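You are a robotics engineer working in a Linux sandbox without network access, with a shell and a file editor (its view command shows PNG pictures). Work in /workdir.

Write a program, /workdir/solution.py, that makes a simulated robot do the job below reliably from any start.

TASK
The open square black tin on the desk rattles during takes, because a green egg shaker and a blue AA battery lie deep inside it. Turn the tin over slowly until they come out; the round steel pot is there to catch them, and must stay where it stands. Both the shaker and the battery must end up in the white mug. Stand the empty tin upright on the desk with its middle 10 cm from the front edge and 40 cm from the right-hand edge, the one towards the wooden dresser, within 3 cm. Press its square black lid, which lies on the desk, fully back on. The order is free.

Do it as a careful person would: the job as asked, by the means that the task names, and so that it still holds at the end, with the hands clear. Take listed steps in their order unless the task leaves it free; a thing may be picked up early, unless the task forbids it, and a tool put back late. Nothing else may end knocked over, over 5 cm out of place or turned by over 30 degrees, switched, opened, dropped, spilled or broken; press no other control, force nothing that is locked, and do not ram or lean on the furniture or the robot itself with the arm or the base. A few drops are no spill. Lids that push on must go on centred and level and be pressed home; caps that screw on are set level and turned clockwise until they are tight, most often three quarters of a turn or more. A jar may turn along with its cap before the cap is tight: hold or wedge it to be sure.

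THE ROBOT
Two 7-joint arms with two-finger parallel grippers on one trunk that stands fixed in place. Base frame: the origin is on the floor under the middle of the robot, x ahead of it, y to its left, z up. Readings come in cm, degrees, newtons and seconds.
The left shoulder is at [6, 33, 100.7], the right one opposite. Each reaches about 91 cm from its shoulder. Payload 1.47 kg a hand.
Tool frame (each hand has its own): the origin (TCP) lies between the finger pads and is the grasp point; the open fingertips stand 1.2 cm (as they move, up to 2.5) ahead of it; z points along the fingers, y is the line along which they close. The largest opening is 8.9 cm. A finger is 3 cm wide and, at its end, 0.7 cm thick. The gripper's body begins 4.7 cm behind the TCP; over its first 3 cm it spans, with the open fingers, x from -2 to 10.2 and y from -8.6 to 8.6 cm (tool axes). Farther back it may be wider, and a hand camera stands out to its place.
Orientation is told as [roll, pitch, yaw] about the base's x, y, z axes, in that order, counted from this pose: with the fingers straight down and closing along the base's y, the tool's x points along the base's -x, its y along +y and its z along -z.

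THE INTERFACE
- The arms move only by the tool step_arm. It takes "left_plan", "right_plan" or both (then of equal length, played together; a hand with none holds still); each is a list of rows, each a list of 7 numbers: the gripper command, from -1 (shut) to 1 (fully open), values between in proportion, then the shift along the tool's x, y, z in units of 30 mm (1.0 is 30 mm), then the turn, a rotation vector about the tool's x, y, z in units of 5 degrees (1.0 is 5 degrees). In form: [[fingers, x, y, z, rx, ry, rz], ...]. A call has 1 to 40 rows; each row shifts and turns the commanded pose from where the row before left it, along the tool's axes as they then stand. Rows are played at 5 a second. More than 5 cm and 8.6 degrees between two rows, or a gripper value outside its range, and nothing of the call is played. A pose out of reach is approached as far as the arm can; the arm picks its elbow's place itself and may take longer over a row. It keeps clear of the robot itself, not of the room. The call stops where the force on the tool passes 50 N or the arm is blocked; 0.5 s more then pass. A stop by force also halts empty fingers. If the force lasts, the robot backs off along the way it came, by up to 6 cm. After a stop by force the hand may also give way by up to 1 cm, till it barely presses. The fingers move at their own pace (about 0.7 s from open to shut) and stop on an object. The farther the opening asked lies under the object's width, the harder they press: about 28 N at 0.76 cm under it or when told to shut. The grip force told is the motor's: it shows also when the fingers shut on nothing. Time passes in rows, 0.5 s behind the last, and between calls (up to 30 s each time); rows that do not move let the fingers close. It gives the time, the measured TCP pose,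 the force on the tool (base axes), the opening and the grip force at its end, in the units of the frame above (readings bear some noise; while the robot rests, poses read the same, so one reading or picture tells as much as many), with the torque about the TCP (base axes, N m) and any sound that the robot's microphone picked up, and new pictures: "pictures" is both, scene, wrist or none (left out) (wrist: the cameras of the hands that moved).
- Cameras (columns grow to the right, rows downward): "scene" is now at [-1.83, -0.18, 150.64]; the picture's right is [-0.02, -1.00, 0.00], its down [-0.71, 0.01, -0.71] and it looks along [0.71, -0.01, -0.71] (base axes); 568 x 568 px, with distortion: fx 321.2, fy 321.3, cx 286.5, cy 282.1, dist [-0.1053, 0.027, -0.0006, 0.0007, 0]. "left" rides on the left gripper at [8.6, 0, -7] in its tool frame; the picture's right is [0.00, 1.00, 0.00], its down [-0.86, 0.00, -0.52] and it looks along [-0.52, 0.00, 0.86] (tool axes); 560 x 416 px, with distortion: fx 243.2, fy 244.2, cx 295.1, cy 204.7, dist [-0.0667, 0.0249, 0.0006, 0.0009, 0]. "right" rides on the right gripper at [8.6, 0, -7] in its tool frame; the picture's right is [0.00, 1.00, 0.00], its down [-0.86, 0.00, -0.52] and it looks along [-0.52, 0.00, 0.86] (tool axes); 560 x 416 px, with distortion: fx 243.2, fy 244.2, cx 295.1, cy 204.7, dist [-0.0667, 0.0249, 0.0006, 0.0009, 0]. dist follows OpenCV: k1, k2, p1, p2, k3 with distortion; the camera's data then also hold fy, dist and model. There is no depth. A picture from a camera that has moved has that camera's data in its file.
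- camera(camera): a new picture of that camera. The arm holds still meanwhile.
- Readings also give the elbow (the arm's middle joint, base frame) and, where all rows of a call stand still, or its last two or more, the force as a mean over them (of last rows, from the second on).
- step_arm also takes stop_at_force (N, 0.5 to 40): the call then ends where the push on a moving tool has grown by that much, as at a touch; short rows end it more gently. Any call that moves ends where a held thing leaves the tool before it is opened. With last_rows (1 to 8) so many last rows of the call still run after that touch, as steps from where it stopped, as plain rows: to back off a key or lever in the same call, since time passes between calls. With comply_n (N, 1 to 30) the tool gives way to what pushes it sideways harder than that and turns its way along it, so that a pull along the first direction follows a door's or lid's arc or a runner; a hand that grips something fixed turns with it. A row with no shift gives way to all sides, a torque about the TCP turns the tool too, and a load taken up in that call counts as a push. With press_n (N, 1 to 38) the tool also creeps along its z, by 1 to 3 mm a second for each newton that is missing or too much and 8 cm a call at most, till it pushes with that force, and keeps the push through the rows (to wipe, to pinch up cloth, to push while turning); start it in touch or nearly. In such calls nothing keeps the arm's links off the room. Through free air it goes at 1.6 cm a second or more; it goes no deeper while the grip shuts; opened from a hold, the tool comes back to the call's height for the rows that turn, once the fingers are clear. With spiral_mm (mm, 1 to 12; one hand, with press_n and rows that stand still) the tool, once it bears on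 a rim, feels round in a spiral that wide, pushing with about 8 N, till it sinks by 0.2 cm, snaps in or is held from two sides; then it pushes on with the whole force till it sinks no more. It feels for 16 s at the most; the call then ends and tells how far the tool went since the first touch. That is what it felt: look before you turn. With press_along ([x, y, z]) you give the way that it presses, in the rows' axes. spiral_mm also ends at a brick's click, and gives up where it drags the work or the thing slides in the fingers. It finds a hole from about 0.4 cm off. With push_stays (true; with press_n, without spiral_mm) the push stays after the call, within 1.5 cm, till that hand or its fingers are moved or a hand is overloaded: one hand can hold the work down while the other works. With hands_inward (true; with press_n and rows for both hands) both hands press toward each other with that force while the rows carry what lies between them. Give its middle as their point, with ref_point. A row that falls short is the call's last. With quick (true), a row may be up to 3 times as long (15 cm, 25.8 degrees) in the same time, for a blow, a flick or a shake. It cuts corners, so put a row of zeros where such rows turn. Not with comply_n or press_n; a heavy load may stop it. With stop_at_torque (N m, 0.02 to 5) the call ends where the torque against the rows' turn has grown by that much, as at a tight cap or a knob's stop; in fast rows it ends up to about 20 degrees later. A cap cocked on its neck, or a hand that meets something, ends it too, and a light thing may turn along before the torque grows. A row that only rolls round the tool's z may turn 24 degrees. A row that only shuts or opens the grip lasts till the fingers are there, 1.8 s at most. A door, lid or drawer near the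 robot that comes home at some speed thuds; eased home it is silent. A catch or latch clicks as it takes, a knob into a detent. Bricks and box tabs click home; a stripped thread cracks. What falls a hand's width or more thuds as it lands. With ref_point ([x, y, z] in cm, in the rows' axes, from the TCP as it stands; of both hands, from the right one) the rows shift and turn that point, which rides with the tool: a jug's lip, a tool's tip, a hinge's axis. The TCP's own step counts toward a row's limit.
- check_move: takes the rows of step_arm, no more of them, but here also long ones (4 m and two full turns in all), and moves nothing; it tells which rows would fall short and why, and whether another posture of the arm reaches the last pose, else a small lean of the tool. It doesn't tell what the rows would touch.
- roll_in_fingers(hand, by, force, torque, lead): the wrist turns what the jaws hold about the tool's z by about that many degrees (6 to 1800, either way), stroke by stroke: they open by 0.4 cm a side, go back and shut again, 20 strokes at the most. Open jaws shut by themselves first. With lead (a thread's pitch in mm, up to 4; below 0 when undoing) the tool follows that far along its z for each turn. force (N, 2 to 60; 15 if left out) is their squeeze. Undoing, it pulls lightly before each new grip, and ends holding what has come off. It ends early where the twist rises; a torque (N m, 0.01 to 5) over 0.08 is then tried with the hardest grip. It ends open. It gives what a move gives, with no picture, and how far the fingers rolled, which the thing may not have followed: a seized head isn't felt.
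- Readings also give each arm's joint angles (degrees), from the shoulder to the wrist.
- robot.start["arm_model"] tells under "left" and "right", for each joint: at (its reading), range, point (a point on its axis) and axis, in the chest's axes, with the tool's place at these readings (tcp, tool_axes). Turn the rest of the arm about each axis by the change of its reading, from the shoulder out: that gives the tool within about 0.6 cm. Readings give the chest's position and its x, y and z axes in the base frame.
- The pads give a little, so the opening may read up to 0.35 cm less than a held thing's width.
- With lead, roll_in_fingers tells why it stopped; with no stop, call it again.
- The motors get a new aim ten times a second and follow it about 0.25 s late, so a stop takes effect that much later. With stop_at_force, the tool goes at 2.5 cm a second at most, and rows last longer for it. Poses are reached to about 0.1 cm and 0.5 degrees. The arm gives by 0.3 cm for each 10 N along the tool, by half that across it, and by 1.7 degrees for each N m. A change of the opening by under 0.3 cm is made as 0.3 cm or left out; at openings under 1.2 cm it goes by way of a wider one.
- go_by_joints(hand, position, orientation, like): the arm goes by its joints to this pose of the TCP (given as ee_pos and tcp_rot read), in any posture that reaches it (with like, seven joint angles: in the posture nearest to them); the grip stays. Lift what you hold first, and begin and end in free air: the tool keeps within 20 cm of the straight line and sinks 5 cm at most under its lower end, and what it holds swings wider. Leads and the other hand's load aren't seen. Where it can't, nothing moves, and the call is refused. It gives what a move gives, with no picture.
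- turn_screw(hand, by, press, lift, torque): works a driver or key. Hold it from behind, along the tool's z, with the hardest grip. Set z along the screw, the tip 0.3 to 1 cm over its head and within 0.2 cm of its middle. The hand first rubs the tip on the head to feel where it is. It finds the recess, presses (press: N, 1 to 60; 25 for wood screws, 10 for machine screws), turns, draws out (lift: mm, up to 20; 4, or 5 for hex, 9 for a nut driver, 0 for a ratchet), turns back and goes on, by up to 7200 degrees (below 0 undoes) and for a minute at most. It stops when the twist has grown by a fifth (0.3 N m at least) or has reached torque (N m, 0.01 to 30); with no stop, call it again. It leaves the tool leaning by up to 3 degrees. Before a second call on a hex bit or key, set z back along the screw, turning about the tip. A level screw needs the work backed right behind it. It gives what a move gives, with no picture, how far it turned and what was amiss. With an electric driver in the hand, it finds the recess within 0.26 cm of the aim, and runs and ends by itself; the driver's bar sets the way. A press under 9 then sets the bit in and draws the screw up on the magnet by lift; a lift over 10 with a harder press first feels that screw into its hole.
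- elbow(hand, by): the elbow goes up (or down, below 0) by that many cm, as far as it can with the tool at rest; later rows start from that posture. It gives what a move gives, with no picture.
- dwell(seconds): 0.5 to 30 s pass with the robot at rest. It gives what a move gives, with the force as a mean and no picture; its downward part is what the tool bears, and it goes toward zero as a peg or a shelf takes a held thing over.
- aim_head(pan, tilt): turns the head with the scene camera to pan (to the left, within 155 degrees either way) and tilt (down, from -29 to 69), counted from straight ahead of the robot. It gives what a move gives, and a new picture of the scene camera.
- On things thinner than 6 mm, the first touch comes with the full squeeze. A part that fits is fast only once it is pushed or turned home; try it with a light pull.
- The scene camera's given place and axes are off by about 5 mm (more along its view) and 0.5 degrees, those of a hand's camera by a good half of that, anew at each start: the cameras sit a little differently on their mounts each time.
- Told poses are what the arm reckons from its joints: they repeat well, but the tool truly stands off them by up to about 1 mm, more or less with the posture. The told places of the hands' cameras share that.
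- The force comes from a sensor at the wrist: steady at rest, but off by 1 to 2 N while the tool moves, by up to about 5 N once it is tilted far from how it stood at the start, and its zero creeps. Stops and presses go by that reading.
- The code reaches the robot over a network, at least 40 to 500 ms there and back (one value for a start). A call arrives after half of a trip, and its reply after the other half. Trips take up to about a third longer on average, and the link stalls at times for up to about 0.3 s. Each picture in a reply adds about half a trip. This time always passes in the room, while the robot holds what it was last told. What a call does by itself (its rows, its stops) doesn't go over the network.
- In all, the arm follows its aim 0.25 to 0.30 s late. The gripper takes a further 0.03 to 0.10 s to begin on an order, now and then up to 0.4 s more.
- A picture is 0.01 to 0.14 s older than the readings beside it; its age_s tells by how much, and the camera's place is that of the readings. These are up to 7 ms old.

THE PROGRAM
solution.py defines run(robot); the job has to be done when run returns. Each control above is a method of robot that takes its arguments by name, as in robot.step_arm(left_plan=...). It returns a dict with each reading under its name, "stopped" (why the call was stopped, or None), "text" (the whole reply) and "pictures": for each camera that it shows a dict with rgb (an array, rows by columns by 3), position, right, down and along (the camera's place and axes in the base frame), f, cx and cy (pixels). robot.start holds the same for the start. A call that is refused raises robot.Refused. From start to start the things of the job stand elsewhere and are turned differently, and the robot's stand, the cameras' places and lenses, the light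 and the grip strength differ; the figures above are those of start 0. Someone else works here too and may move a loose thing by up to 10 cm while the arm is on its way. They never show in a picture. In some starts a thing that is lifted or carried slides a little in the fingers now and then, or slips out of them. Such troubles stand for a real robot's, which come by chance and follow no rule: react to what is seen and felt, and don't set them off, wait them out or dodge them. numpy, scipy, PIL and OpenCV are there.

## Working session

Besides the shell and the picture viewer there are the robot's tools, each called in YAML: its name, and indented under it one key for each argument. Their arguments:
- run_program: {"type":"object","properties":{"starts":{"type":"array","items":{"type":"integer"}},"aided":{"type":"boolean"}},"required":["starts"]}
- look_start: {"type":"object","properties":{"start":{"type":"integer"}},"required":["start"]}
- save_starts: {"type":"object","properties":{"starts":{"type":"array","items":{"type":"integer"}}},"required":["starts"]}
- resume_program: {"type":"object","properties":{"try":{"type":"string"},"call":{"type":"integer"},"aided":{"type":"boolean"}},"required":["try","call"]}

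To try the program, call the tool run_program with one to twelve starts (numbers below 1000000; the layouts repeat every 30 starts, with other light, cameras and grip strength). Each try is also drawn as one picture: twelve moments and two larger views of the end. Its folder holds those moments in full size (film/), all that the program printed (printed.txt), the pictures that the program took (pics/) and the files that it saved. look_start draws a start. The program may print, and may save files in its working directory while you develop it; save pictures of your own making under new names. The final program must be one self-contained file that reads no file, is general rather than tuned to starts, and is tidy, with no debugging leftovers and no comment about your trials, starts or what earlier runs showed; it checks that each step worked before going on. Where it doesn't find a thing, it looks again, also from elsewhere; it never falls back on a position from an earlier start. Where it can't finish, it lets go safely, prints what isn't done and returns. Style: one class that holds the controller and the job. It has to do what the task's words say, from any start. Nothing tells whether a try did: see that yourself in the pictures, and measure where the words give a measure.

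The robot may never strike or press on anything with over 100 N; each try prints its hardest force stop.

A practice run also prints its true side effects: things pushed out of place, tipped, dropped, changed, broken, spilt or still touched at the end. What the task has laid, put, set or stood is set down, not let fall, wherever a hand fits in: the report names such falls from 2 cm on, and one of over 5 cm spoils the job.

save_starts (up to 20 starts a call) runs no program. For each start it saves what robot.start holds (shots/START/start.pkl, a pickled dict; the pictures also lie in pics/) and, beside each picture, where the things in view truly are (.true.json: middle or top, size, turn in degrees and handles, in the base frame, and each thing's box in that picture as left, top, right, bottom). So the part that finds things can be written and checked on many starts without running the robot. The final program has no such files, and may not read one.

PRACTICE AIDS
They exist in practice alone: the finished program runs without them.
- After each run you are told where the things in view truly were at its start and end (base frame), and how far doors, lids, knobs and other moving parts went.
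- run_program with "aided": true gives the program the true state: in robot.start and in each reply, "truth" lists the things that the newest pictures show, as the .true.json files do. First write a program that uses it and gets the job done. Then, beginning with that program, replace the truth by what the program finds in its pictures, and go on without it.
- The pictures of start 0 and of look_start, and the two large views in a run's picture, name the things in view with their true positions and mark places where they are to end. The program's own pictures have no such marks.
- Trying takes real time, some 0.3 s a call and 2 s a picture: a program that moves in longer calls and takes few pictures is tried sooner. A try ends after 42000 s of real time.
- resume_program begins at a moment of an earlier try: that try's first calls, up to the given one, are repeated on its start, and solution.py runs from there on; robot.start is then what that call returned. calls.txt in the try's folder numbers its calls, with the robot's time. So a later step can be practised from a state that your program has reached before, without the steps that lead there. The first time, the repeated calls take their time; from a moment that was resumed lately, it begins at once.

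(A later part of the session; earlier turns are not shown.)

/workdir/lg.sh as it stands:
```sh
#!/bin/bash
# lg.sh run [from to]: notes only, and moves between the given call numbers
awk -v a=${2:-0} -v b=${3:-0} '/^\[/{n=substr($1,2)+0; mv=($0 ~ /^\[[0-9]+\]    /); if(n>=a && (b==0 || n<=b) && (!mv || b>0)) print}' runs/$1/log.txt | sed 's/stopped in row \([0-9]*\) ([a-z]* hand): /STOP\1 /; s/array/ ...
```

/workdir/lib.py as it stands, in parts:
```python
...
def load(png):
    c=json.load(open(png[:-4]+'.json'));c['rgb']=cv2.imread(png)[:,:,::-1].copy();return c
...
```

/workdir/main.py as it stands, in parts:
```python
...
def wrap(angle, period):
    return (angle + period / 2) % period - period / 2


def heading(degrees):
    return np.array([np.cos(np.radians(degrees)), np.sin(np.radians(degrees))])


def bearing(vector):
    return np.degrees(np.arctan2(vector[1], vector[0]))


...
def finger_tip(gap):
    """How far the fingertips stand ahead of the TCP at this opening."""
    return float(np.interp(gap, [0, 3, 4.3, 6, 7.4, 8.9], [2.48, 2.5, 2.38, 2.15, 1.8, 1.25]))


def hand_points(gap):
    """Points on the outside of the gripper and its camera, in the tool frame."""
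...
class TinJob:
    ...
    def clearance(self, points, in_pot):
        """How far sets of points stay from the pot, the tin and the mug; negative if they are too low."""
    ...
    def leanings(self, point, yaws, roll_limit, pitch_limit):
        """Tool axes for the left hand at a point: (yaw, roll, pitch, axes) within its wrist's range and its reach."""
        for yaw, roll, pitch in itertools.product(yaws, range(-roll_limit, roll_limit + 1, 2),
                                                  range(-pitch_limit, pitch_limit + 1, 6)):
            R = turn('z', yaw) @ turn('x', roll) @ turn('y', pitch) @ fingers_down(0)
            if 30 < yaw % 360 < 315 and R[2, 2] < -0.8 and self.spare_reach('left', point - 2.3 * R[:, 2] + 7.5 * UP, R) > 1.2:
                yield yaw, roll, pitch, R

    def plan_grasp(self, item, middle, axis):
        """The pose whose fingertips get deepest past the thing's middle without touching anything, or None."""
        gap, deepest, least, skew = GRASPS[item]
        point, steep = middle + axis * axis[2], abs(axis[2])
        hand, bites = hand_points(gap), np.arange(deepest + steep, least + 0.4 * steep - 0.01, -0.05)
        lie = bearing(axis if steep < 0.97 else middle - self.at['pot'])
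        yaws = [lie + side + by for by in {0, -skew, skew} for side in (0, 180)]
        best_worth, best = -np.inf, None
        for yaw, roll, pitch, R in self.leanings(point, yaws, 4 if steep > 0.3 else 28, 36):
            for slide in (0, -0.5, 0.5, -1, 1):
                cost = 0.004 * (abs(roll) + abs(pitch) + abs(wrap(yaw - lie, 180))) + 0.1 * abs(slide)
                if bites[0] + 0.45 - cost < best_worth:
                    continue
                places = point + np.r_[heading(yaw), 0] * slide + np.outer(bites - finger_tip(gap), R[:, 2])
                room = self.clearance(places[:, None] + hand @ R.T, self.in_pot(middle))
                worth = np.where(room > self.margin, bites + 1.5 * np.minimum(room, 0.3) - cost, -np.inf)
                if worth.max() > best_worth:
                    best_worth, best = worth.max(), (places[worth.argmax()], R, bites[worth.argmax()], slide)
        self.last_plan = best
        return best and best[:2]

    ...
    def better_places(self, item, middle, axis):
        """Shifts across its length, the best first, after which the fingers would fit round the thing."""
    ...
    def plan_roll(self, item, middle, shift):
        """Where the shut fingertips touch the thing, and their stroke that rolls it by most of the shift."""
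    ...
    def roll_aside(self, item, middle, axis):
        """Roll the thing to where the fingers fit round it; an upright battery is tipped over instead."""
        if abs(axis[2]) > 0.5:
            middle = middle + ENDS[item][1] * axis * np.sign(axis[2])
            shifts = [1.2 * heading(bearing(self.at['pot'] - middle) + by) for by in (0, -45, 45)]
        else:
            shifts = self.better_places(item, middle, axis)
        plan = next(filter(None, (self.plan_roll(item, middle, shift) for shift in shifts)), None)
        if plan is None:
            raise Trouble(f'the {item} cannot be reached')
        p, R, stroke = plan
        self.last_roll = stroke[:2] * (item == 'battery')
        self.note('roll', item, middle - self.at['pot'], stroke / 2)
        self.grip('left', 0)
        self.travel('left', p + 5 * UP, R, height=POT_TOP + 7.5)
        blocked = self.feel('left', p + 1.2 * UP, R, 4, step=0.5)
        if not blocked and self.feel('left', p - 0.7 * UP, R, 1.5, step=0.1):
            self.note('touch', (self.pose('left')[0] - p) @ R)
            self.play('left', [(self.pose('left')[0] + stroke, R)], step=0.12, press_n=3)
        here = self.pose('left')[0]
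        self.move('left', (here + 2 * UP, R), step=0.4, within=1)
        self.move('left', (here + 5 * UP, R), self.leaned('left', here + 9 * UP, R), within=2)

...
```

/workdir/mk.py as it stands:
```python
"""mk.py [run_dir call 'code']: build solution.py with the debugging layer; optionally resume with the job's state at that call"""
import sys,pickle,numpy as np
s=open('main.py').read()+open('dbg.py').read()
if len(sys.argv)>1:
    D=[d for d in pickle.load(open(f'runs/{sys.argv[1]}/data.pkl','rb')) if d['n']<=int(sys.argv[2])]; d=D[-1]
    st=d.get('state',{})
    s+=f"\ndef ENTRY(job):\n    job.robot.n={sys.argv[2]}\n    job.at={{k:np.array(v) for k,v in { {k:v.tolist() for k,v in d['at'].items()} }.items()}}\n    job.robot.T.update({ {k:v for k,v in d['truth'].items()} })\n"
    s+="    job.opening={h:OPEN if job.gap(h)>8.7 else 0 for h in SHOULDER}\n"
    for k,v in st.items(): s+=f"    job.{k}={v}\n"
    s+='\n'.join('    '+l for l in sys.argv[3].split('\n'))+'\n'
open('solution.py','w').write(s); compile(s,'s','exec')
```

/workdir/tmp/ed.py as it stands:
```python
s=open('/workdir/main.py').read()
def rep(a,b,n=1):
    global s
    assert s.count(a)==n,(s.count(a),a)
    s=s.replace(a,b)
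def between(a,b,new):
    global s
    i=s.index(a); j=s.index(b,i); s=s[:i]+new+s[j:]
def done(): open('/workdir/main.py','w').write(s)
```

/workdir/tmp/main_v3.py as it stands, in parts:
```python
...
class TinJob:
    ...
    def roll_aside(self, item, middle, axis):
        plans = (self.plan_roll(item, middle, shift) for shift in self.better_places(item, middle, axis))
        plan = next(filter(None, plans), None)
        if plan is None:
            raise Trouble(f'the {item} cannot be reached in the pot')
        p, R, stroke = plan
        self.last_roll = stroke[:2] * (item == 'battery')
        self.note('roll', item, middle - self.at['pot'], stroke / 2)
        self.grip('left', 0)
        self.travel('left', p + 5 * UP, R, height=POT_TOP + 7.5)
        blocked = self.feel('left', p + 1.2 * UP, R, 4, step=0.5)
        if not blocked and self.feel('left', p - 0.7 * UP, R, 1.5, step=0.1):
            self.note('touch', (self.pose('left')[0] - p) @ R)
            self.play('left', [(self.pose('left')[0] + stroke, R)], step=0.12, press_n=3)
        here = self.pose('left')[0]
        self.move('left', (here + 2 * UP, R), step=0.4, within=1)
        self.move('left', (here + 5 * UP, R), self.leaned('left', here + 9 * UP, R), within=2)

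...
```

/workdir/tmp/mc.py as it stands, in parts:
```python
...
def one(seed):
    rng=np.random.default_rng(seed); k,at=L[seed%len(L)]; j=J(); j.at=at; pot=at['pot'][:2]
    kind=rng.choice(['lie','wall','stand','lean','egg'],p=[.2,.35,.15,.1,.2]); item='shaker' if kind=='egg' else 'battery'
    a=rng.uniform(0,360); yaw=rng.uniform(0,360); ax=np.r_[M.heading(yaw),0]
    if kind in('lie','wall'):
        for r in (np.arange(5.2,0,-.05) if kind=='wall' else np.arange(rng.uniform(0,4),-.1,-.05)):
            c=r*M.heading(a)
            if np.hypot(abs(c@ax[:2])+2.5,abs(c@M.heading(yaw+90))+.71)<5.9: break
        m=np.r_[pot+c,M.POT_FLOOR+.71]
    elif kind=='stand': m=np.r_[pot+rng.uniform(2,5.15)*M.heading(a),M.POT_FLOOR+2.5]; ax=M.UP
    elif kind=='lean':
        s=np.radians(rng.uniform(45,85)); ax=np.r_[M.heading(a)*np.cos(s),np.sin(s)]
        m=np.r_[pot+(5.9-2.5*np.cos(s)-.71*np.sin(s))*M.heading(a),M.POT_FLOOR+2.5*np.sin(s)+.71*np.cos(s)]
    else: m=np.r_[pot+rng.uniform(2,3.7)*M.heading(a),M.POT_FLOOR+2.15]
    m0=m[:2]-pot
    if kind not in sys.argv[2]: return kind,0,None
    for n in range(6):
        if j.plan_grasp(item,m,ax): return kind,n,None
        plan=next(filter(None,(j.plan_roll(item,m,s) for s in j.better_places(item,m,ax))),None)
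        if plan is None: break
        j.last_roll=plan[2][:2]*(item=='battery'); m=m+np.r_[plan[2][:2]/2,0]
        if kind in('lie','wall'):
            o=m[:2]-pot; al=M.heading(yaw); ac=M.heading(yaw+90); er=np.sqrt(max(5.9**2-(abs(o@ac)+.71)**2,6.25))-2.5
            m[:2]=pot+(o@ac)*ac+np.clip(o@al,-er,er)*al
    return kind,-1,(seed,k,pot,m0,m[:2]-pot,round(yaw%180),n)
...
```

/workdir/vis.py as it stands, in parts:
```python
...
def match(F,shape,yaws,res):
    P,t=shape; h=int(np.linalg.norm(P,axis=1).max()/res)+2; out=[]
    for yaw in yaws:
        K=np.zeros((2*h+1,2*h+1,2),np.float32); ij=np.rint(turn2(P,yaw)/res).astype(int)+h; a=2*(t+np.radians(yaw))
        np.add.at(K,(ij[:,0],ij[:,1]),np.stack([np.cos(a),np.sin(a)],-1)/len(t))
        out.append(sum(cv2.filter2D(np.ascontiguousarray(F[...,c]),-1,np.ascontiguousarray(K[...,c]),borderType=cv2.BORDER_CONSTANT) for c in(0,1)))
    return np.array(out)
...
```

```bash
cd /workdir && W=130 ./lg.sh 021_start21 | grep -vE "see pot"; python mk.py 020_start21 102 "job.see_in_mug('shaker')
lie=job.see_in_pot('battery'); job.roll_aside('battery',*lie); job.grip('left',OPEN)
orig=job.put_in_mug
def drop(item,ends):
    job.put_in_mug=orig
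    job.travel('left',np.array([64.0,22.5,90.0]),fingers_down(200)); job.grip('left',OPEN); raise Trouble('dropped')
job.put_in_mug=drop
job.note('result',job.attempt(job.transfer,'battery'))"
```

```text
[104] see mug 0.83 err [-0.12 -0.06 0. ]
[110] in mug shaker 11.67 0.0
[110] item mug None true [ -2.32 20.88 -99. ] 80.7 0 pot err [0.06 0.05]
[110] room [-0.3 -2.28]
[116] battery score 0.54 91.6
[116] item battery (([ 0.07, 0.06, -0.03]), -176) true [ -1.6 3.2 -91. ] 78.9 90 pot err [0.04 0.06]
[116] plan battery [-1.57 3.2 78.87] (([ 0., 6., -64.]), 1.5, 0)
[120] short battery [ 0.07 0.02 -0.01]
[122] lifted battery 1.39
[125] see mug 0.78 err [ 0.06 -0.09 0. ]
[127] carry battery (([-0.1 , -0.04, 1.9 ]), 90, 0)
[128] release battery 88.29 [-0.27 0. 3.76 0.14 0. 0.19] -0.3
[129] see mug 0.53 err [ 0.28 -0.47 0. ]
[137] see mug 0.82 err [-0.13 -0.06 0. ]
[143] in mug battery 12.31 0.37
[143] item mug None true [ -2.32 20.88 -99. ] 80.7 0 pot err [0.04 0.06]
[143] seen False
[143] guitar (99, 0)
```

resume_program:
  try: "020_start21"
  call: 102
  aided: true

```text
start 21: the program ran to its end; ended at 362 s after 89 calls; force stops 0; side effects: none; picture: runs/022_start21/film.png
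truly, at the start (base frame, cm): tea tin middle [67.0, -12.0, 81.6], turned -90.0 degrees; cleaning tank middle [64.0, 11.3, 79.8], turned -95.0 degrees; mug middle [61.5, 30.2, 80.7], turned -98.0 degrees; acoustic guitar d string tuning peg middle [42.9, -40.3, 112.4], turned to 0.0 degrees (shut -720.0, open 720.0); acoustic guitar a string tuning peg middle [41.9, -39.9, 108.4], turned to 0.0 degrees (shut -720.0, open 720.0); acoustic guitar low e tuning peg middle [41.0, -39.4, 104.5], turned to 0.0 degrees (shut -720.0, open 720.0); acoustic guitar g string tuning peg middle [38.5, -50.8, 112.3], turned to -0.0 degrees (shut -720.0, open 720.0); acoustic guitar b string tuning peg middle [37.5, -50.3, 108.4], turned to -0.0 degrees (shut -720.0, open 720.0); acoustic guitar high e tuning peg middle [36.6, -49.9, 104.4], turned to -0.0 degrees (shut -720.0, open 720.0)
truly, at the end (base frame, cm): tea tin middle [67.0, -12.0, 81.6], turned -90.0 degrees; cleaning tank middle [64.0, 11.4, 79.8], turned -95.0 degrees; mug middle [61.4, 30.4, 80.7], turned -99.0 degrees; aa cell middle [60.8, 32.2, 81.4], turned -162.0 degrees; acoustic guitar low e tuning peg middle [41.0, -39.4, 104.5], turned to 0.0 degrees (shut -720.0, open 720.0); acoustic guitar a string tuning peg middle [41.9, -39.9, 108.4], turned to 0.0 degrees (shut -720.0, open 720.0); acoustic guitar d string tuning peg middle [42.9, -40.3, 112.4], turned to 0.0 degrees (shut -720.0, open 720.0); acoustic guitar high e tuning peg middle [36.6, -49.9, 104.4], turned to -0.0 degrees (shut -720.0, open 720.0); acoustic guitar b string tuning peg middle [37.5, -50.3, 108.4], turned to -0.0 degrees (shut -720.0, open 720.0); acoustic guitar g string tuning peg middle [38.5, -50.8, 112.3], turned to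 -0.0 degrees (shut -720.0, open 720.0); desk pull-out board middle [79.0, 10.0, 71.7], slid to 0.0 (shut 0.0, open 26.0); lid middle [68.0, -24.0, 76.9], turned -90.0 degrees; laptop cooling pad middle [89.6, 46.8, 77.2], turned -69.0 degrees; laptop middle [90.8, 47.2, 79.1], turned -69.0 degrees; fader controller middle [90.5, 3.2, 79.0], turned -88.0 degrees
truly, parts that move: acoustic guitar d string tuning peg turns from -720 (shut) to 720 (open) degrees: 0 at the start, 0 to 0 on the way, 0 at the end; acoustic guitar a string tuning peg turns from -720 (shut) to 720 (open) degrees: 0 at the start, 0 to 0 on the way, 0 at the end; acoustic guitar low e tuning peg turns from -720 (shut) to 720 (open) degrees: 0 at the start, 0 to 0 on the way, 0 at the end; acoustic guitar g string tuning peg turns from -720 (shut) to 720 (open) degrees: -0 at the start, -0 to -0 on the way, -0 at the end; acoustic guitar b string tuning peg turns from -720 (shut) to 720 (open) degrees: -0 at the start, -0 to -0 on the way, -0 at the end; acoustic guitar high e tuning peg turns from -720 (shut) to 720 (open) degrees: -0 at the start, -0 to -0 on the way, -0 at the end; desk pull-out board slides from 0 (shut) to 260 (open) mm: 0 at the start, 0 to 0 on the way, 0 at the end; fader controller jog knob turns from 0 (shut) to 270 (open) degrees: 100 at the start, 100 to 100 on the way, 100 at the end
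[139] heard: thud
Trouble: dropped.
```

```bash
cd /workdir && W=130 ./lg.sh 022_start21 | grep -vE "see pot"
```

```text
[104] see mug 0.81 err [-0.14 -0.05 0. ]
[110] in mug shaker 13.0 0.0
[110] item mug None true [ -2.32 20.88 -99. ] 80.7 0 pot err [0.06 0.05]
[116] battery score 0.57 91.42
[116] item battery (([ 0.07, 0.05, -0.03]), -176) true [ -1.6 3.2 -91. ] 78.9 90 pot err [0.03 0.05]
[116] roll battery [-1.61 3.2 80.67] [ 0.54 -1.07 0. ]
[120] touch [ 0.03 0.01 -0.06]
[130] battery score 0.57 92.3
[130] item battery (([ 0.07, 0.08, -0.02]), -177) true [ -1.6 3.2 -93. ] 78.9 90 pot err [0.02 0.07]
[130] plan battery [-1.55 3.21 78.88] (([ 0., -6., 116.]), 1.5, 0)
[134] short battery [0.01 0.03 0.02]
[136] lifted battery 1.39
[139] heard: thud
[139] TROUBLE dropped
[151] battery score 0.24 0.0
[151] item battery None true [ 5.2 13. -161. ] 76.7 92 pot err [0.04 0.06]
[153] see mug 0.81 err [-0.1 -0.06 0. ]
[159] in mug battery 12.97 0.12
[159] item mug None true [ -2.32 20.88 -99. ] 80.7 0 pot err [0.04 0.06]
[165] battery score 0.81 -14.87
[165] item battery (([0.23, 0.01, 0.63]), 20) true [ 5.2 13. -161. ] 76.7 92 pot err [0.04 0.06]
[171] battery score 0.78 0.0
[171] plan battery [ 5.36 12.97 76.71] (([ 0., 0., -160.]), 0.5, 0)
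[175] short battery [-0. 0.12 -0.02]
[177] lifted battery 1.36
[180] see mug 0.82 err [-0.14 -0.1 0. ]
[183] carry battery (([-0.14, 0.04, 1.99]), 90, 0)
[184] release battery 84.24 [-1.76 0. 1.99 1.84 0. 1.99] 3.8
[185] see mug 0.44 err [-0.39 -0.45 0. ]
[191] result True
[191] guitar (25.5, 145)
```

```bash
cd /workdir && python - <<'E'
exec(open('tmp/ed.py').read())
between('''        """Roll the thing to where the fingers fit round it;''',"        if plan is None:","""        plans = (self.plan_roll(item, middle, shift) for shift in self.better_places(item, middle, axis))
        plan = next(filter(None, plans), None)
""")
rep("""        yaws = [lie + side""","""        skew += round(25 * steep ** 6)
        yaws = [lie + side""")
rep("4 if steep > 0.3 else 28","6 if steep > 0.3 else 28")
done()
E
time python tmp/mc.py 900 stand,lean
```

```text
30 [56, 56, 57, 57, 58, 61, 62, 62, 62, 62, 63, 63, 64, 64, 64, 64, 64, 64, 64, 64, 66, 67, 67, 68, 68, 69, 69, 70, 71, 72]
lie [  0 161]
wall [  0 307]
stand [  1 150   4]
lean [ 3 85]
egg [  0 189]
lean 50 20 [66.9 11.4] [ 2.5 -4.3] [ 2.5 -4.3] 17 0
stand 97 7 [69.1 13. ] [-4.6  2.1] [-4.6  2.1] 7 0
lean 649 19 [55.9  2.7] [ 1.9 -4.6] [ 1.9 -4.6] 102 0
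lean 811 1 [72.1 10.7] [-3.8 -3.1] [-3.8 -3.1] 64 0
real	1m28.974s
user	2m31.129s
sys	0m22.632s
```

```bash
cd /workdir && cat > tmp/mc2.py <<'E'
import sys; sys.argv=['x','1','stand,lean']; sys.path.insert(0,'/workdir/tmp')
import mc, numpy as np, main as M
class K(mc.J):
    def plan_grasp(s,item,m,ax):
        point=m+ax*ax[2]; hand=M.hand_points(2.0); lie=M.bearing(ax if ax[2]<.97 else m-s.at['pot'])
        print('slope',np.degrees(np.arcsin(ax[2])).round(),'lie',round(lie),'r',np.linalg.norm((m-s.at['pot'])[:2]).round(2))
        for reach in (1,0):
          best=[]
          if not reach: s.spare_reach=lambda *a:9
          for yaw,roll,pitch,R in s.leanings(point,[lie,lie+180],6,36):
            for slide in (-1.4,-1,0,1,1.4):
              for bite in (0.2,0.5):
                p=point+np.r_[M.heading(yaw),0]*slide+(bite-M.finger_tip(2))*R[:,2]
                best.append((round(float(s.clearance((p+hand@R.T)[None],True)[0]),2),round(yaw%360),roll,pitch,slide,bite))
          for sl in (1,1.4): print(reach,sl,sorted([b for b in best if abs(b[4])<=sl])[::-1][:3])
        return 1
mc.J=K
for s in (50,97,649,811): mc.one(s)
E
python tmp/mc2.py
```

```text
slope 84.0 lie -60 r 4.93
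1 1 [(0.16, 120, 0, 30, 1, 0.2), (0.15, 120, 2, 30, 1, 0.2), (0.15, 120, -2, 30, 1, 0.2)]
1 1.4 [(0.48, 120, -2, 24, 1.4, 0.2), (0.48, 120, -4, 24, 1.4, 0.2), (0.48, 120, -6, 24, 1.4, 0.2)]
0 1 [(0.16, 120, 0, 30, 1, 0.2), (0.15, 120, 2, 30, 1, 0.2), (0.15, 120, -2, 30, 1, 0.2)]
0 1.4 [(0.48, 120, -2, 24, 1.4, 0.2), (0.48, 120, -4, 24, 1.4, 0.2), (0.48, 120, -6, 24, 1.4, 0.2)]
slope 90.0 lie 156 r 5.08
1 1 [(0.01, 156, 6, -12, -1, 0.2), (0.01, 156, 4, -12, -1, 0.2), (0.01, 156, 2, -12, -1, 0.2)]
1 1.4 [(0.39, 156, 6, -12, -1.4, 0.2), (0.39, 156, 4, -12, -1.4, 0.2), (0.39, 156, 2, -12, -1.4, 0.2)]
0 1 [(0.03, 156, 0, -18, -1, 0.2), (0.02, 156, 2, -18, -1, 0.2), (0.02, 156, -2, -18, -1, 0.2)]
0 1.4 [(0.39, 156, 6, -12, -1.4, 0.2), (0.39, 156, 4, -12, -1.4, 0.2), (0.39, 156, 2, -12, -1.4, 0.2)]
slope 85.0 lie -68 r 4.97
1 1 [(0.2, 112, 0, 36, 1, 0.2), (0.19, 112, 2, 36, 1, 0.2), (0.19, 112, -2, 36, 1, 0.2)]
1 1.4 [(0.58, 112, 0, 36, 1.4, 0.2), (0.55, 112, 2, 36, 1.4, 0.2), (0.55, 112, -2, 36, 1.4, 0.2)]
0 1 [(0.2, 112, 0, 36, 1, 0.2), (0.19, 112, 2, 36, 1, 0.2), (0.19, 112, -2, 36, 1, 0.2)]
0 1.4 [(0.58, 112, 0, 36, 1.4, 0.2), (0.55, 112, 2, 36, 1.4, 0.2), (0.55, 112, -2, 36, 1.4, 0.2)]
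slope 84.0 lie -141 r 4.94
1 1 [(0.06, 39, -6, 18, 1, 0.2), (0.05, 219, 0, 0, -1, 0.2), (0.05, 39, 0, 0, 1, 0.2)]
1 1.4 [(0.44, 39, -6, 18, 1.4, 0.2), (0.43, 219, 6, -12, -1.4, 0.2), (0.43, 219, 4, -12, -1.4, 0.2)]
0 1 [(0.22, 39, 0, 36, 1, 0.2), (0.21, 39, 2, 36, 1, 0.2), (0.21, 39, -2, 36, 1, 0.2)]
0 1.4 [(0.6, 39, 0, 36, 1.4, 0.2), (0.55, 39, 2, 36, 1.4, 0.2), (0.55, 39, -2, 36, 1.4, 0.2)]
```

```bash
cd /workdir && python - <<'E'
exec(open('tmp/ed.py').read())
rep("""            for slide in (0, -0.5, 0.5, -1, 1):
                cost = 0.004 * (abs(roll) + abs(pitch) + abs(wrap(yaw - lie, 180))) + 0.1 * abs(slide)
""","""            for slide in (0, -0.5, 0.5, -1, 1) + ((-1.3, 1.3) if steep > 0.9 else ()):
                cost = 0.004 * (abs(roll) + abs(pitch) + abs(wrap(yaw - lie, 180)))
                cost += 0.1 * abs(slide) + (abs(slide) > 1)
""")
done()
E
python tmp/mc.py 900 stand,lean | tail -6; python mk.py
```

```text
30 [56, 56, 57, 57, 58, 61, 62, 62, 62, 62, 63, 63, 64, 64, 64, 64, 64, 64, 64, 64, 66, 67, 67, 68, 68, 69, 69, 70, 71, 72]
lie [  0 161]
wall [  0 307]
stand [  0 155]
lean [ 0 88]
egg [  0 189]
```

run_program:
  starts: [24,25,26,27,28,29]
  aided: true

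```text
start 24: the program ran to its end; ended at 352 s after 191 calls; force stops 0; side effects: none; picture: runs/023_start24/film.png
truly, at the start (base frame, cm): tea tin middle [67.0, -17.0, 81.6], turned -90.0 degrees; cleaning tank middle [62.1, 3.0, 79.8], turned 166.0 degrees; desk top top [64.5, 3.5, 76.0], turned -90.0 degrees; mug middle [62.7, 23.5, 80.7], turned -93.0 degrees; acoustic guitar a string tuning peg middle [41.9, -44.9, 108.4], turned to 0.0 degrees (shut -720.0, open 720.0); acoustic guitar d string tuning peg middle [42.9, -45.3, 112.4], turned to 0.0 degrees (shut -720.0, open 720.0); acoustic guitar low e tuning peg middle [41.0, -44.4, 104.5], turned to 0.0 degrees (shut -720.0, open 720.0); acoustic guitar b string tuning peg middle [37.5, -55.3, 108.4], turned to -0.0 degrees (shut -720.0, open 720.0); acoustic guitar g string tuning peg middle [38.5, -55.8, 112.3], turned to -0.0 degrees (shut -720.0, open 720.0); acoustic guitar high e tuning peg middle [36.6, -54.9, 104.4], turned to -0.0 degrees (shut -720.0, open 720.0)
truly, at the end (base frame, cm): tea tin middle [66.3, -13.4, 81.6], turned -89.0 degrees; cleaning tank middle [62.1, 3.1, 79.8], turned 166.0 degrees; desk top top [64.5, 3.5, 76.0], turned -90.0 degrees; mug middle [62.9, 23.6, 80.7], turned -93.0 degrees; aa cell middle [62.4, 27.0, 80.9], turned 20.0 degrees; acoustic guitar low e tuning peg middle [41.0, -44.4, 104.5], turned to 0.0 degrees (shut -720.0, open 720.0); acoustic guitar a string tuning peg middle [41.9, -44.9, 108.4], turned to 0.0 degrees (shut -720.0, open 720.0); acoustic guitar d string tuning peg middle [42.9, -45.3, 112.4], turned to 0.0 degrees (shut -720.0, open 720.0); lid middle [66.3, -13.4, 86.7], turned -90.0 degrees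; acoustic guitar high e tuning peg middle [36.6, -54.9, 104.4], turned to -0.0 degrees (shut -720.0, open 720.0); acoustic guitar b string tuning peg middle [37.5, -55.3, 108.4], turned to -0.0 degrees (shut -720.0, open 720.0); acoustic guitar g string tuning peg middle [38.5, -55.8, 112.3], turned to -0.0 degrees (shut -720.0, open 720.0)
truly, parts that move: acoustic guitar a string tuning peg turns from -720 (shut) to 720 (open) degrees: 0 at the start, 0 to 0 on the way, 0 at the end; acoustic guitar d string tuning peg turns from -720 (shut) to 720 (open) degrees: 0 at the start, 0 to 0 on the way, 0 at the end; acoustic guitar low e tuning peg turns from -720 (shut) to 720 (open) degrees: 0 at the start, 0 to 0 on the way, 0 at the end; acoustic guitar b string tuning peg turns from -720 (shut) to 720 (open) degrees: -0 at the start, -0 to -0 on the way, -0 at the end; acoustic guitar g string tuning peg turns from -720 (shut) to 720 (open) degrees: -0 at the start, -0 to -0 on the way, -0 at the end; acoustic guitar high e tuning peg turns from -720 (shut) to 720 (open) degrees: -0 at the start, -0 to -0 on the way, -0 at the end; fader controller new button slides from 0 (shut) to 2 (open) mm: -0 at the start, -0 to -0 on the way, -0 at the end; fader controller loop button slides from 0 (shut) to 2 (open) mm: -0 at the start, -0 to -0 on the way, -0 at the end
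Done.

start 25: the program ran to its end; ended at 370 s after 187 calls; force stops 0; side effects: none; picture: runs/023_start25/film.png
truly, at the start (base frame, cm): tea tin middle [67.0, -7.0, 81.6], turned -90.0 degrees; cleaning tank middle [61.1, 14.1, 79.8], turned 11.0 degrees; desk top top [64.5, 13.5, 76.0], turned -90.0 degrees; mug middle [60.8, 28.3, 80.7], turned -6.0 degrees; acoustic guitar d string tuning peg middle [42.9, -35.3, 112.4], turned to 0.0 degrees (shut -720.0, open 720.0); acoustic guitar a string tuning peg middle [41.9, -34.9, 108.4], turned to 0.0 degrees (shut -720.0, open 720.0); acoustic guitar low e tuning peg middle [41.0, -34.4, 104.5], turned to 0.0 degrees (shut -720.0, open 720.0); acoustic guitar g string tuning peg middle [38.5, -45.8, 112.3], turned to -0.0 degrees (shut -720.0, open 720.0); acoustic guitar b string tuning peg middle [37.5, -45.3, 108.4], turned to -0.0 degrees (shut -720.0, open 720.0); acoustic guitar high e tuning peg middle [36.6, -44.9, 104.4], turned to -0.0 degrees (shut -720.0, open 720.0)
truly, at the end (base frame, cm): tea tin middle [66.2, -3.1, 81.6], turned -90.0 degrees; cleaning tank middle [61.1, 14.2, 79.8], turned 11.0 degrees; desk top top [64.5, 13.5, 76.0], turned -90.0 degrees; mug middle [60.7, 28.3, 80.7], turned -8.0 degrees; aa cell middle [58.9, 27.7, 81.3], turned 105.0 degrees; acoustic guitar low e tuning peg middle [41.0, -34.4, 104.5], turned to 0.0 degrees (shut -720.0, open 720.0); acoustic guitar a string tuning peg middle [41.9, -34.9, 108.4], turned to 0.0 degrees (shut -720.0, open 720.0); acoustic guitar d string tuning peg middle [42.9, -35.3, 112.4], turned to 0.0 degrees (shut -720.0, open 720.0); lid middle [66.2, -3.1, 86.7], turned -90.0 degrees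; acoustic guitar high e tuning peg middle [36.6, -44.9, 104.4], turned to -0.0 degrees (shut -720.0, open 720.0); acoustic guitar b string tuning peg middle [37.5, -45.3, 108.4], turned to -0.0 degrees (shut -720.0, open 720.0); acoustic guitar g string tuning peg middle [38.5, -45.8, 112.3], turned to -0.0 degrees (shut -720.0, open 720.0); fader controller play button middle [81.1, -4.0, 79.8], slid to -0.0 (shut 0.0, open 0.2)
truly, parts that move: acoustic guitar d string tuning peg turns from -720 (shut) to 720 (open) degrees: 0 at the start, 0 to 0 on the way, 0 at the end; acoustic guitar a string tuning peg turns from -720 (shut) to 720 (open) degrees: 0 at the start, 0 to 0 on the way, 0 at the end; acoustic guitar low e tuning peg turns from -720 (shut) to 720 (open) degrees: 0 at the start, 0 to 0 on the way, 0 at the end; acoustic guitar g string tuning peg turns from -720 (shut) to 720 (open) degrees: -0 at the start, -0 to -0 on the way, -0 at the end; acoustic guitar b string tuning peg turns from -720 (shut) to 720 (open) degrees: -0 at the start, -0 to -0 on the way, -0 at the end; acoustic guitar high e tuning peg turns from -720 (shut) to 720 (open) degrees: -0 at the start, -0 to -0 on the way, -0 at the end; fader controller new button slides from 0 (shut) to 2 (open) mm: -0 at the start, -0 to -0 on the way, -0 at the end; keys fader slides from 0 (shut) to 100 (open) mm: 50 at the start, 50 to 50 on the way, 50 at the end
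[46] heard: thud
Done.

start 26: the program ran to its end; ended at 417 s after 215 calls; force stops 0; side effects: none; picture: runs/023_start26/film.png
truly, at the start (base frame, cm): tea tin middle [62.0, -12.0, 81.6], turned -90.0 degrees; cleaning tank middle [57.4, 6.9, 79.8], turned -134.0 degrees; desk top top [59.5, 8.5, 76.0], turned -90.0 degrees; mug middle [56.2, 25.4, 80.7], turned 117.0 degrees; acoustic guitar a string tuning peg middle [36.9, -39.9, 108.4], turned to 0.0 degrees (shut -720.0, open 720.0); acoustic guitar low e tuning peg middle [36.0, -39.4, 104.5], turned to 0.0 degrees (shut -720.0, open 720.0); acoustic guitar d string tuning peg middle [37.9, -40.3, 112.4], turned to 0.0 degrees (shut -720.0, open 720.0); acoustic guitar b string tuning peg middle [32.5, -50.3, 108.4], turned to -0.0 degrees (shut -720.0, open 720.0); acoustic guitar high e tuning peg middle [31.6, -49.9, 104.4], turned to -0.0 degrees (shut -720.0, open 720.0); acoustic guitar g string tuning peg middle [33.5, -50.8, 112.3], turned to -0.0 degrees (shut -720.0, open 720.0); lid middle [63.0, -24.0, 76.9], turned -90.0 degrees
truly, at the end (base frame, cm): tea tin middle [61.1, -8.1, 81.6], turned -89.0 degrees; cleaning tank middle [57.4, 7.0, 79.8], turned -134.0 degrees; desk top top [59.5, 8.5, 76.0], turned -90.0 degrees; egg shaker middle [57.4, 24.4, 78.8], turned 27.0 degrees; mug middle [56.2, 25.4, 80.7], turned 116.0 degrees; aa cell middle [55.3, 22.3, 79.2], turned -42.0 degrees; acoustic guitar low e tuning peg middle [36.0, -39.4, 104.5], turned to 0.0 degrees (shut -720.0, open 720.0); acoustic guitar a string tuning peg middle [36.9, -39.9, 108.4], turned to 0.0 degrees (shut -720.0, open 720.0); acoustic guitar d string tuning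 peg middle [37.9, -40.3, 112.4], turned to 0.0 degrees (shut -720.0, open 720.0); lid middle [61.1, -8.1, 86.7], turned -90.0 degrees; acoustic guitar high e tuning peg middle [31.6, -49.9, 104.4], turned to -0.0 degrees (shut -720.0, open 720.0); acoustic guitar b string tuning peg middle [32.5, -50.3, 108.4], turned to -0.0 degrees (shut -720.0, open 720.0); acoustic guitar g string tuning peg middle [33.5, -50.8, 112.3], turned to -0.0 degrees (shut -720.0, open 720.0); fader controller play button middle [76.1, -8.9, 79.8], slid to -0.0 (shut 0.0, open 0.2); fader controller record button middle [77.2, -12.1, 79.9], slid to -0.0 (shut 0.0, open 0.2); fader controller rewind button middle [76.8, -5.6, 79.9], slid to -0.0 (shut 0.0, open 0.2)
truly, parts that move: acoustic guitar a string tuning peg turns from -720 (shut) to 720 (open) degrees: 0 at the start, 0 to 0 on the way, 0 at the end; acoustic guitar low e tuning peg turns from -720 (shut) to 720 (open) degrees: 0 at the start, 0 to 0 on the way, 0 at the end; acoustic guitar d string tuning peg turns from -720 (shut) to 720 (open) degrees: 0 at the start, 0 to 0 on the way, 0 at the end; acoustic guitar b string tuning peg turns from -720 (shut) to 720 (open) degrees: -0 at the start, -0 to -0 on the way, -0 at the end; acoustic guitar high e tuning peg turns from -720 (shut) to 720 (open) degrees: -0 at the start, -0 to -0 on the way, -0 at the end; acoustic guitar g string tuning peg turns from -720 (shut) to 720 (open) degrees: -0 at the start, -0 to -0 on the way, -0 at the end; fader controller new button slides from 0 (shut) to 2 (open) mm: -0 at the start, -0 to -0 on the way, -0 at the end; fader controller loop button slides from 0 (shut) to 2 (open) mm: -0 at the start, -0 to -0 on the way, -0 at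 the end
[46] heard: thud
Done.

start 27: the program ran to its end; ended at 350 s after 173 calls; force stops 0; side effects: none; picture: runs/023_start27/film.png
truly, at the start (base frame, cm): tea tin middle [67.0, -12.0, 81.6], turned -90.0 degrees; cleaning tank middle [62.6, 8.3, 79.8], turned -54.0 degrees; desk top top [64.5, 8.5, 76.0], turned -90.0 degrees; mug middle [60.4, 33.8, 80.7], turned 87.0 degrees; acoustic guitar a string tuning peg middle [41.9, -39.9, 108.4], turned to 0.0 degrees (shut -720.0, open 720.0); acoustic guitar d string tuning peg middle [42.9, -40.3, 112.4], turned to 0.0 degrees (shut -720.0, open 720.0); acoustic guitar low e tuning peg middle [41.0, -39.4, 104.5], turned to 0.0 degrees (shut -720.0, open 720.0); acoustic guitar b string tuning peg middle [37.5, -50.3, 108.4], turned to -0.0 degrees (shut -720.0, open 720.0); acoustic guitar g string tuning peg middle [38.5, -50.8, 112.3], turned to -0.0 degrees (shut -720.0, open 720.0); acoustic guitar high e tuning peg middle [36.6, -49.9, 104.4], turned to -0.0 degrees (shut -720.0, open 720.0)
truly, at the end (base frame, cm): tea tin middle [66.4, -7.9, 81.6], turned -90.0 degrees; cleaning tank middle [62.6, 8.3, 79.8], turned -54.0 degrees; desk top top [64.5, 8.5, 76.0], turned -90.0 degrees; egg shaker middle [60.6, 33.0, 78.8], turned 84.0 degrees; mug middle [60.5, 33.8, 80.7], turned 89.0 degrees; aa cell middle [60.4, 30.2, 78.6], turned -2.0 degrees; acoustic guitar low e tuning peg middle [41.0, -39.4, 104.5], turned to 0.0 degrees (shut -720.0, open 720.0); acoustic guitar a string tuning peg middle [41.9, -39.9, 108.4], turned to 0.0 degrees (shut -720.0, open 720.0); acoustic guitar d string tuning peg middle [42.9, -40.3, 112.4], turned to 0.0 degrees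 (shut -720.0, open 720.0); lid middle [66.4, -7.9, 86.7], turned -90.0 degrees; acoustic guitar high e tuning peg middle [36.6, -49.9, 104.4], turned to -0.0 degrees (shut -720.0, open 720.0); acoustic guitar b string tuning peg middle [37.5, -50.3, 108.4], turned to -0.0 degrees (shut -720.0, open 720.0); acoustic guitar g string tuning peg middle [38.5, -50.8, 112.3], turned to -0.0 degrees (shut -720.0, open 720.0); fader controller play button middle [81.1, -9.0, 79.8], slid to -0.0 (shut 0.0, open 0.2); fader controller record button middle [82.2, -12.1, 79.9], slid to -0.0 (shut 0.0, open 0.2)
truly, parts that move: acoustic guitar a string tuning peg turns from -720 (shut) to 720 (open) degrees: 0 at the start, 0 to 0 on the way, 0 at the end; acoustic guitar d string tuning peg turns from -720 (shut) to 720 (open) degrees: 0 at the start, 0 to 0 on the way, 0 at the end; acoustic guitar low e tuning peg turns from -720 (shut) to 720 (open) degrees: 0 at the start, 0 to 0 on the way, 0 at the end; acoustic guitar b string tuning peg turns from -720 (shut) to 720 (open) degrees: -0 at the start, -0 to -0 on the way, -0 at the end; acoustic guitar g string tuning peg turns from -720 (shut) to 720 (open) degrees: -0 at the start, -0 to -0 on the way, -0 at the end; acoustic guitar high e tuning peg turns from -720 (shut) to 720 (open) degrees: -0 at the start, -0 to -0 on the way, -0 at the end; fader controller new button slides from 0 (shut) to 2 (open) mm: -0 at the start, -0 to -0 on the way, -0 at the end; fader controller loop button slides from 0 (shut) to 2 (open) mm: -0 at the start, -0 to -0 on the way, -0 at the end
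Done.

start 28: the program ran to its end; ended at 441 s after 219 calls; force stops 0; side effects: none; picture: runs/023_start28/film.png
truly, at the start (base frame, cm): tea tin middle [67.0, -7.0, 81.6], turned -90.0 degrees; cleaning tank middle [62.1, 12.0, 79.8], turned 114.0 degrees; desk top top [64.5, 13.5, 76.0], turned -90.0 degrees; mug middle [60.9, 33.2, 80.7], turned 7.0 degrees; acoustic guitar d string tuning peg middle [42.9, -35.3, 112.4], turned to 0.0 degrees (shut -720.0, open 720.0); acoustic guitar a string tuning peg middle [41.9, -34.9, 108.4], turned to 0.0 degrees (shut -720.0, open 720.0); acoustic guitar low e tuning peg middle [41.0, -34.4, 104.5], turned to 0.0 degrees (shut -720.0, open 720.0); acoustic guitar g string tuning peg middle [38.5, -45.8, 112.3], turned to -0.0 degrees (shut -720.0, open 720.0); acoustic guitar b string tuning peg middle [37.5, -45.3, 108.4], turned to -0.0 degrees (shut -720.0, open 720.0); acoustic guitar high e tuning peg middle [36.6, -44.9, 104.4], turned to -0.0 degrees (shut -720.0, open 720.0)
truly, at the end (base frame, cm): tea tin middle [66.3, -3.0, 81.6], turned -90.0 degrees; cleaning tank middle [62.1, 12.0, 79.8], turned 114.0 degrees; desk top top [64.5, 13.5, 76.0], turned -90.0 degrees; mug middle [60.8, 33.2, 80.7], turned 7.0 degrees; aa cell middle [59.0, 34.1, 81.4], turned -23.0 degrees; acoustic guitar low e tuning peg middle [41.0, -34.4, 104.5], turned to 0.0 degrees (shut -720.0, open 720.0); acoustic guitar a string tuning peg middle [41.9, -34.9, 108.4], turned to 0.0 degrees (shut -720.0, open 720.0); acoustic guitar d string tuning peg middle [42.9, -35.3, 112.4], turned to 0.0 degrees (shut -720.0, open 720.0); lid middle [66.3, -3.0, 86.7], turned -90.0 degrees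; acoustic guitar high e tuning peg middle [36.6, -44.9, 104.4], turned to -0.0 degrees (shut -720.0, open 720.0); acoustic guitar b string tuning peg middle [37.5, -45.3, 108.4], turned to -0.0 degrees (shut -720.0, open 720.0); acoustic guitar g string tuning peg middle [38.5, -45.8, 112.3], turned to -0.0 degrees (shut -720.0, open 720.0); fader controller play button middle [81.1, -4.0, 79.8], slid to -0.0 (shut 0.0, open 0.2); fader controller record button middle [82.2, -7.1, 79.9], slid to -0.0 (shut 0.0, open 0.2)
truly, parts that move: acoustic guitar d string tuning peg turns from -720 (shut) to 720 (open) degrees: 0 at the start, 0 to 0 on the way, 0 at the end; acoustic guitar a string tuning peg turns from -720 (shut) to 720 (open) degrees: 0 at the start, 0 to 0 on the way, 0 at the end; acoustic guitar low e tuning peg turns from -720 (shut) to 720 (open) degrees: 0 at the start, 0 to 0 on the way, 0 at the end; acoustic guitar g string tuning peg turns from -720 (shut) to 720 (open) degrees: -0 at the start, -0 to -0 on the way, -0 at the end; acoustic guitar b string tuning peg turns from -720 (shut) to 720 (open) degrees: -0 at the start, -0 to -0 on the way, -0 at the end; acoustic guitar high e tuning peg turns from -720 (shut) to 720 (open) degrees: -0 at the start, -0 to -0 on the way, -0 at the end; fader controller new button slides from 0 (shut) to 2 (open) mm: -0 at the start, -0 to -0 on the way, -0 at the end; click fader slides from 0 (shut) to 100 (open) mm: -0 at the start, -0 to -0 on the way, -0 at the end
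Done.

start 29: the program ran to its end; ended at 352 s after 174 calls; force stops 0; side effects: none; picture: runs/023_start29/film.png
truly, at the start (base frame, cm): tea tin middle [62.0, -12.0, 81.6], turned -90.0 degrees; cleaning tank middle [57.2, 6.1, 79.8], turned -104.0 degrees; desk top top [59.5, 8.5, 76.0], turned -90.0 degrees; mug middle [56.3, 38.5, 80.7], turned -78.0 degrees; acoustic guitar d string tuning peg middle [37.9, -40.3, 112.4], turned to 0.0 degrees (shut -720.0, open 720.0); acoustic guitar a string tuning peg middle [36.9, -39.9, 108.4], turned to 0.0 degrees (shut -720.0, open 720.0); acoustic guitar low e tuning peg middle [36.0, -39.4, 104.5], turned to 0.0 degrees (shut -720.0, open 720.0); acoustic guitar b string tuning peg middle [32.5, -50.3, 108.4], turned to -0.0 degrees (shut -720.0, open 720.0); acoustic guitar high e tuning peg middle [31.6, -49.9, 104.4], turned to -0.0 degrees (shut -720.0, open 720.0)
truly, at the end (base frame, cm): tea tin middle [61.1, -7.7, 81.6], turned -89.0 degrees; cleaning tank middle [57.2, 6.2, 79.8], turned -104.0 degrees; desk top top [59.5, 8.5, 76.0], turned -90.0 degrees; mug middle [56.3, 38.5, 80.7], turned -78.0 degrees; aa cell middle [54.8, 39.6, 77.4], turned 122.0 degrees; acoustic guitar low e tuning peg middle [36.0, -39.4, 104.5], turned to 0.0 degrees (shut -720.0, open 720.0); acoustic guitar a string tuning peg middle [36.9, -39.9, 108.4], turned to 0.0 degrees (shut -720.0, open 720.0); acoustic guitar d string tuning peg middle [37.9, -40.3, 112.4], turned to 0.0 degrees (shut -720.0, open 720.0); lid middle [61.1, -7.7, 86.7], turned -89.0 degrees; acoustic guitar high e tuning peg middle [31.6, -49.9, 104.4], turned to -0.0 degrees (shut -720.0, open 720.0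); acoustic guitar b string tuning peg middle [32.5, -50.3, 108.4], turned to -0.0 degrees (shut -720.0, open 720.0); fader controller play button middle [76.1, -8.9, 79.8], slid to -0.0 (shut 0.0, open 0.2); fader controller record button middle [77.2, -12.1, 79.9], slid to -0.0 (shut 0.0, open 0.2); fader controller rewind button middle [76.8, -5.6, 79.9], slid to -0.0 (shut 0.0, open 0.2); fader controller marker button middle [80.8, -11.2, 80.3], slid to -0.0 (shut 0.0, open 0.2); fader controller stop button middle [80.7, -7.5, 80.3], slid to -0.0 (shut 0.0, open 0.2)
truly, parts that move: acoustic guitar d string tuning peg turns from -720 (shut) to 720 (open) degrees: 0 at the start, 0 to 0 on the way, 0 at the end; acoustic guitar a string tuning peg turns from -720 (shut) to 720 (open) degrees: 0 at the start, 0 to 0 on the way, 0 at the end; acoustic guitar low e tuning peg turns from -720 (shut) to 720 (open) degrees: 0 at the start, 0 to 0 on the way, 0 at the end; acoustic guitar b string tuning peg turns from -720 (shut) to 720 (open) degrees: -0 at the start, -0 to -0 on the way, -0 at the end; acoustic guitar high e tuning peg turns from -720 (shut) to 720 (open) degrees: -0 at the start, -0 to -0 on the way, -0 at the end; fader controller new button slides from 0 (shut) to 2 (open) mm: -0 at the start, -0 to -0 on the way, -0 at the end; fader controller loop button slides from 0 (shut) to 2 (open) mm: -0 at the start, -0 to -0 on the way, -0 at the end; vocal fader slides from 0 (shut) to 100 (open) mm: 70 at the start, 70 to 70 on the way, 70 at the end
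Done.
```

```bash
cd /workdir && cat > tmp/ck.py <<'E'
import sys,re,pickle,numpy as np,collections
np.set_printoptions(precision=1,suppress=True,linewidth=200)
for r in sys.argv[1:]:
    L=open(r+'/log.txt').read().split('\n'); D=pickle.load(open(r+'/data.pkl','rb')); T=D[-1]['truth']
    sc=collections.defaultdict(list); ex=[]
    for l in L:
        m=re.match(r'\[\d+\] see ([a-z ]+) ([\d.]+) err',l)
        if m: sc[m[1]].append(float(m[2]))
        m=re.match(r'\[\d+\] (battery score|in mug shaker|lid touch|lid level|lid pushed|press|guitar|desk err|lifted \w+) (.*)',l)
        if m: ex.append(m[1].replace('battery','b').replace('shaker','s').replace('lid ','')+':'+'/'.join(m[2].split()[:{'press':2,'desk err':4}.get(m[1],1)]))
        if ' roll ' in l: ex.append('R'+l.split()[2][0])
        if 'TROUBLE' in l: ex.append('!!')
    out=f"{r[5:]} "+' '.join(f"{k[:3]} {min(v):.2f}-{np.median(v):.2f}" for k,v in sc.items())
    if 'egg shaker' in T:
        mug=D[-1]['at']['mug'][:2]
        out+=f" egg {np.array(T['egg shaker']['centre'])-[*mug,76]} bat {np.array(T['aa cell']['centre'])-[*mug,76]}"
    print(out); print('    ',*ex)
E
python tmp/ck.py runs/023* runs/020*
```

```text
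023_start24 pot 0.73-0.86 mug 0.45-0.87 tin 0.61-0.78 lid 0.65-0.65 clo 0.42-0.60 egg [ 0.7 -0.1  2.8] bat [-0.7  1.5  4.9]
     desk err:0.55/0.25/0.19/0.23 Rs lifted s:4.32 in mug s:13.75 b score:0.67 lifted b:1.41 touch:-0.05 level:-0.76 pushed:-1.36 press:25/False press:40/True guitar:(24.6,
023_start25 pot 0.75-0.87 mug 0.46-0.87 tin 0.70-0.75 lid 0.63-0.64 clo 0.44-0.52 egg [ 0.4 -0.3  2.6] bat [-0.  -1.2  5.3]
     desk err:0.55/0.5/0.2/0.22 lifted s:4.32 in mug s:11.34 b score:0.61 Rb b score:0.63 lifted b:1.39 touch:-0.04 level:-0.76 pushed:-1.35 press:25/True guitar:(21.0,
023_start26 pot 0.73-0.84 mug 0.42-0.86 tin 0.58-0.74 lid 0.59-0.66 clo 0.44-0.60 egg [0.4 0.5 2.8] bat [-1.7 -1.6  3.2]
     desk err:0.55/0.25/0.18/0.21 Rs Rs Rs lifted s:4.28 in mug s:14.07 b score:0.57 lifted b:1.41 touch:-0.04 level:-0.72 pushed:-1.36 press:25/True guitar:(21.6,
023_start27 pot 0.72-0.85 mug 0.44-0.89 tin 0.71-0.76 lid 0.61-0.63 clo 0.44-0.55 egg [0.1 0.8 2.8] bat [-0.1 -2.   2.6]
     desk err:0.55/0.5/0.2/0.22 lifted s:4.2 in mug s:14.94 b score:0.6 lifted b:1.41 touch:-0.02 level:-0.84 pushed:-1.39 press:25/True guitar:(23.5,
023_start28 pot 0.73-0.85 mug 0.44-0.83 tin 0.65-0.71 lid 0.57-0.65 clo 0.41-0.45 egg [-0.1  0.4  2.6] bat [0.2 0.9 5.4]
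     desk err:0.55/0.5/0.22/0.21 Rs lifted s:4.2 in mug s:12.28 b score:0.55 Rb b score:0.64 Rb b score:0.65 lifted b:1.36 touch:-0.06 level:-0.73 pushed:-1.37 press:25/True guitar:(20.9,
023_start29 pot 0.74-0.83 mug 0.41-0.84 tin 0.65-0.74 lid 0.57-0.60 clo 0.42-0.56 egg [1.2 0.5 2.6] bat [-1.  -0.9  1.4]
     desk err:0.3/0.75/0.17/0.22 lifted s:4.37 in mug s:13.11 b score:0.61 lifted b:1.41 touch:-0.05 level:-0.85 pushed:-1.37 press:25/True guitar:(22.4,
020_start17 pot 0.72-0.85 mug 0.46-0.84 tin 0.71-0.77 lid 0.63-0.64 clo 0.44-0.55 egg [0.3 0.4 2.8] bat [ 0.1 -1.1  5.3]
     desk err:0.8/0.25/0.19/0.23 Rs lifted s:4.26 b score:0.62 Rb b score:0.69 lifted b:1.37 !! b score:0.62 Rb b score:0.69 lifted b:1.37 touch:-0.04 level:-0.82 pushed:-1.39 press:25/False press:40/True guitar:(25.6,
020_start18 pot 0.66-0.83 mug 0.44-0.76 tin 0.70-0.76 lid 0.62-0.68 clo 0.46-0.57 egg [-0.8  0.4  2.6] bat [ 1.7 -0.4  3.6]
     desk err:0.55/0.25/0.22/0.23 lifted s:4.29 b score:0.64 Rb b score:0.63 lifted b:1.41 touch:-0.02 level:-0.74 pushed:-1.36 press:25/True guitar:(23.5,
020_start20 pot 0.72-0.85 mug 0.45-0.85 tin 0.70-0.76 lid 0.62-0.63 clo 0.48-0.57 egg [-0.4  0.9  2.8] bat [ 0.6 -1.3  1.4]
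     desk err:0.55/0.5/0.21/0.23 Rs lifted s:4.67 b score:0.61 Rb b score:0.64 lifted b:1.4 touch:0.2 level:-0.75 pushed:-1.44 press:25/True guitar:(23.7,
020_start21 pot 0.68-0.82 mug 0.47-0.83 tin 0.67-0.73 lid 0.56-0.60 clo 0.45-0.46 egg [-0.3  0.5  2.6] bat [-0.7  1.3  7.3]
     desk err:0.55/0.5/0.21/0.22 Rs lifted s:4.23 b score:0.54 lifted b:1.39 touch:-0.03 level:-0.8 pushed:-1.4 press:25/True guitar:(23.6,
020_start22 pot 0.76-0.88 mug 0.40-0.88 tin 0.70-0.73 lid 0.49-0.60 clo 0.40-0.49 egg [ 0.6 -0.4  2.8] bat [-0.7  0.   5.1]
     desk err:0.55/0.5/0.2/0.21 Rs !! lifted s:4.36 b score:0.6 lifted b:1.4 !! b score:0.63 lifted b:1.4 !! !! touch:-0.04 level:-0.79 pushed:-1.34 press:25/True guitar:(22.1,
020_start23 pot 0.62-0.83 mug 0.45-0.82 tin 0.74-0.79 lid 0.59-0.65 clo 0.48-0.52 egg [-1.4 -0.3  3.2] bat [1.1 0.2 1.4]
     desk err:0.55/0.5/0.21/0.22 lifted s:4.27 b score:0.6 Rb b score:0.6 lifted b:1.39 touch:-0.04 level:-0.76 pushed:-1.36 press:25/True guitar:(21.2,
```

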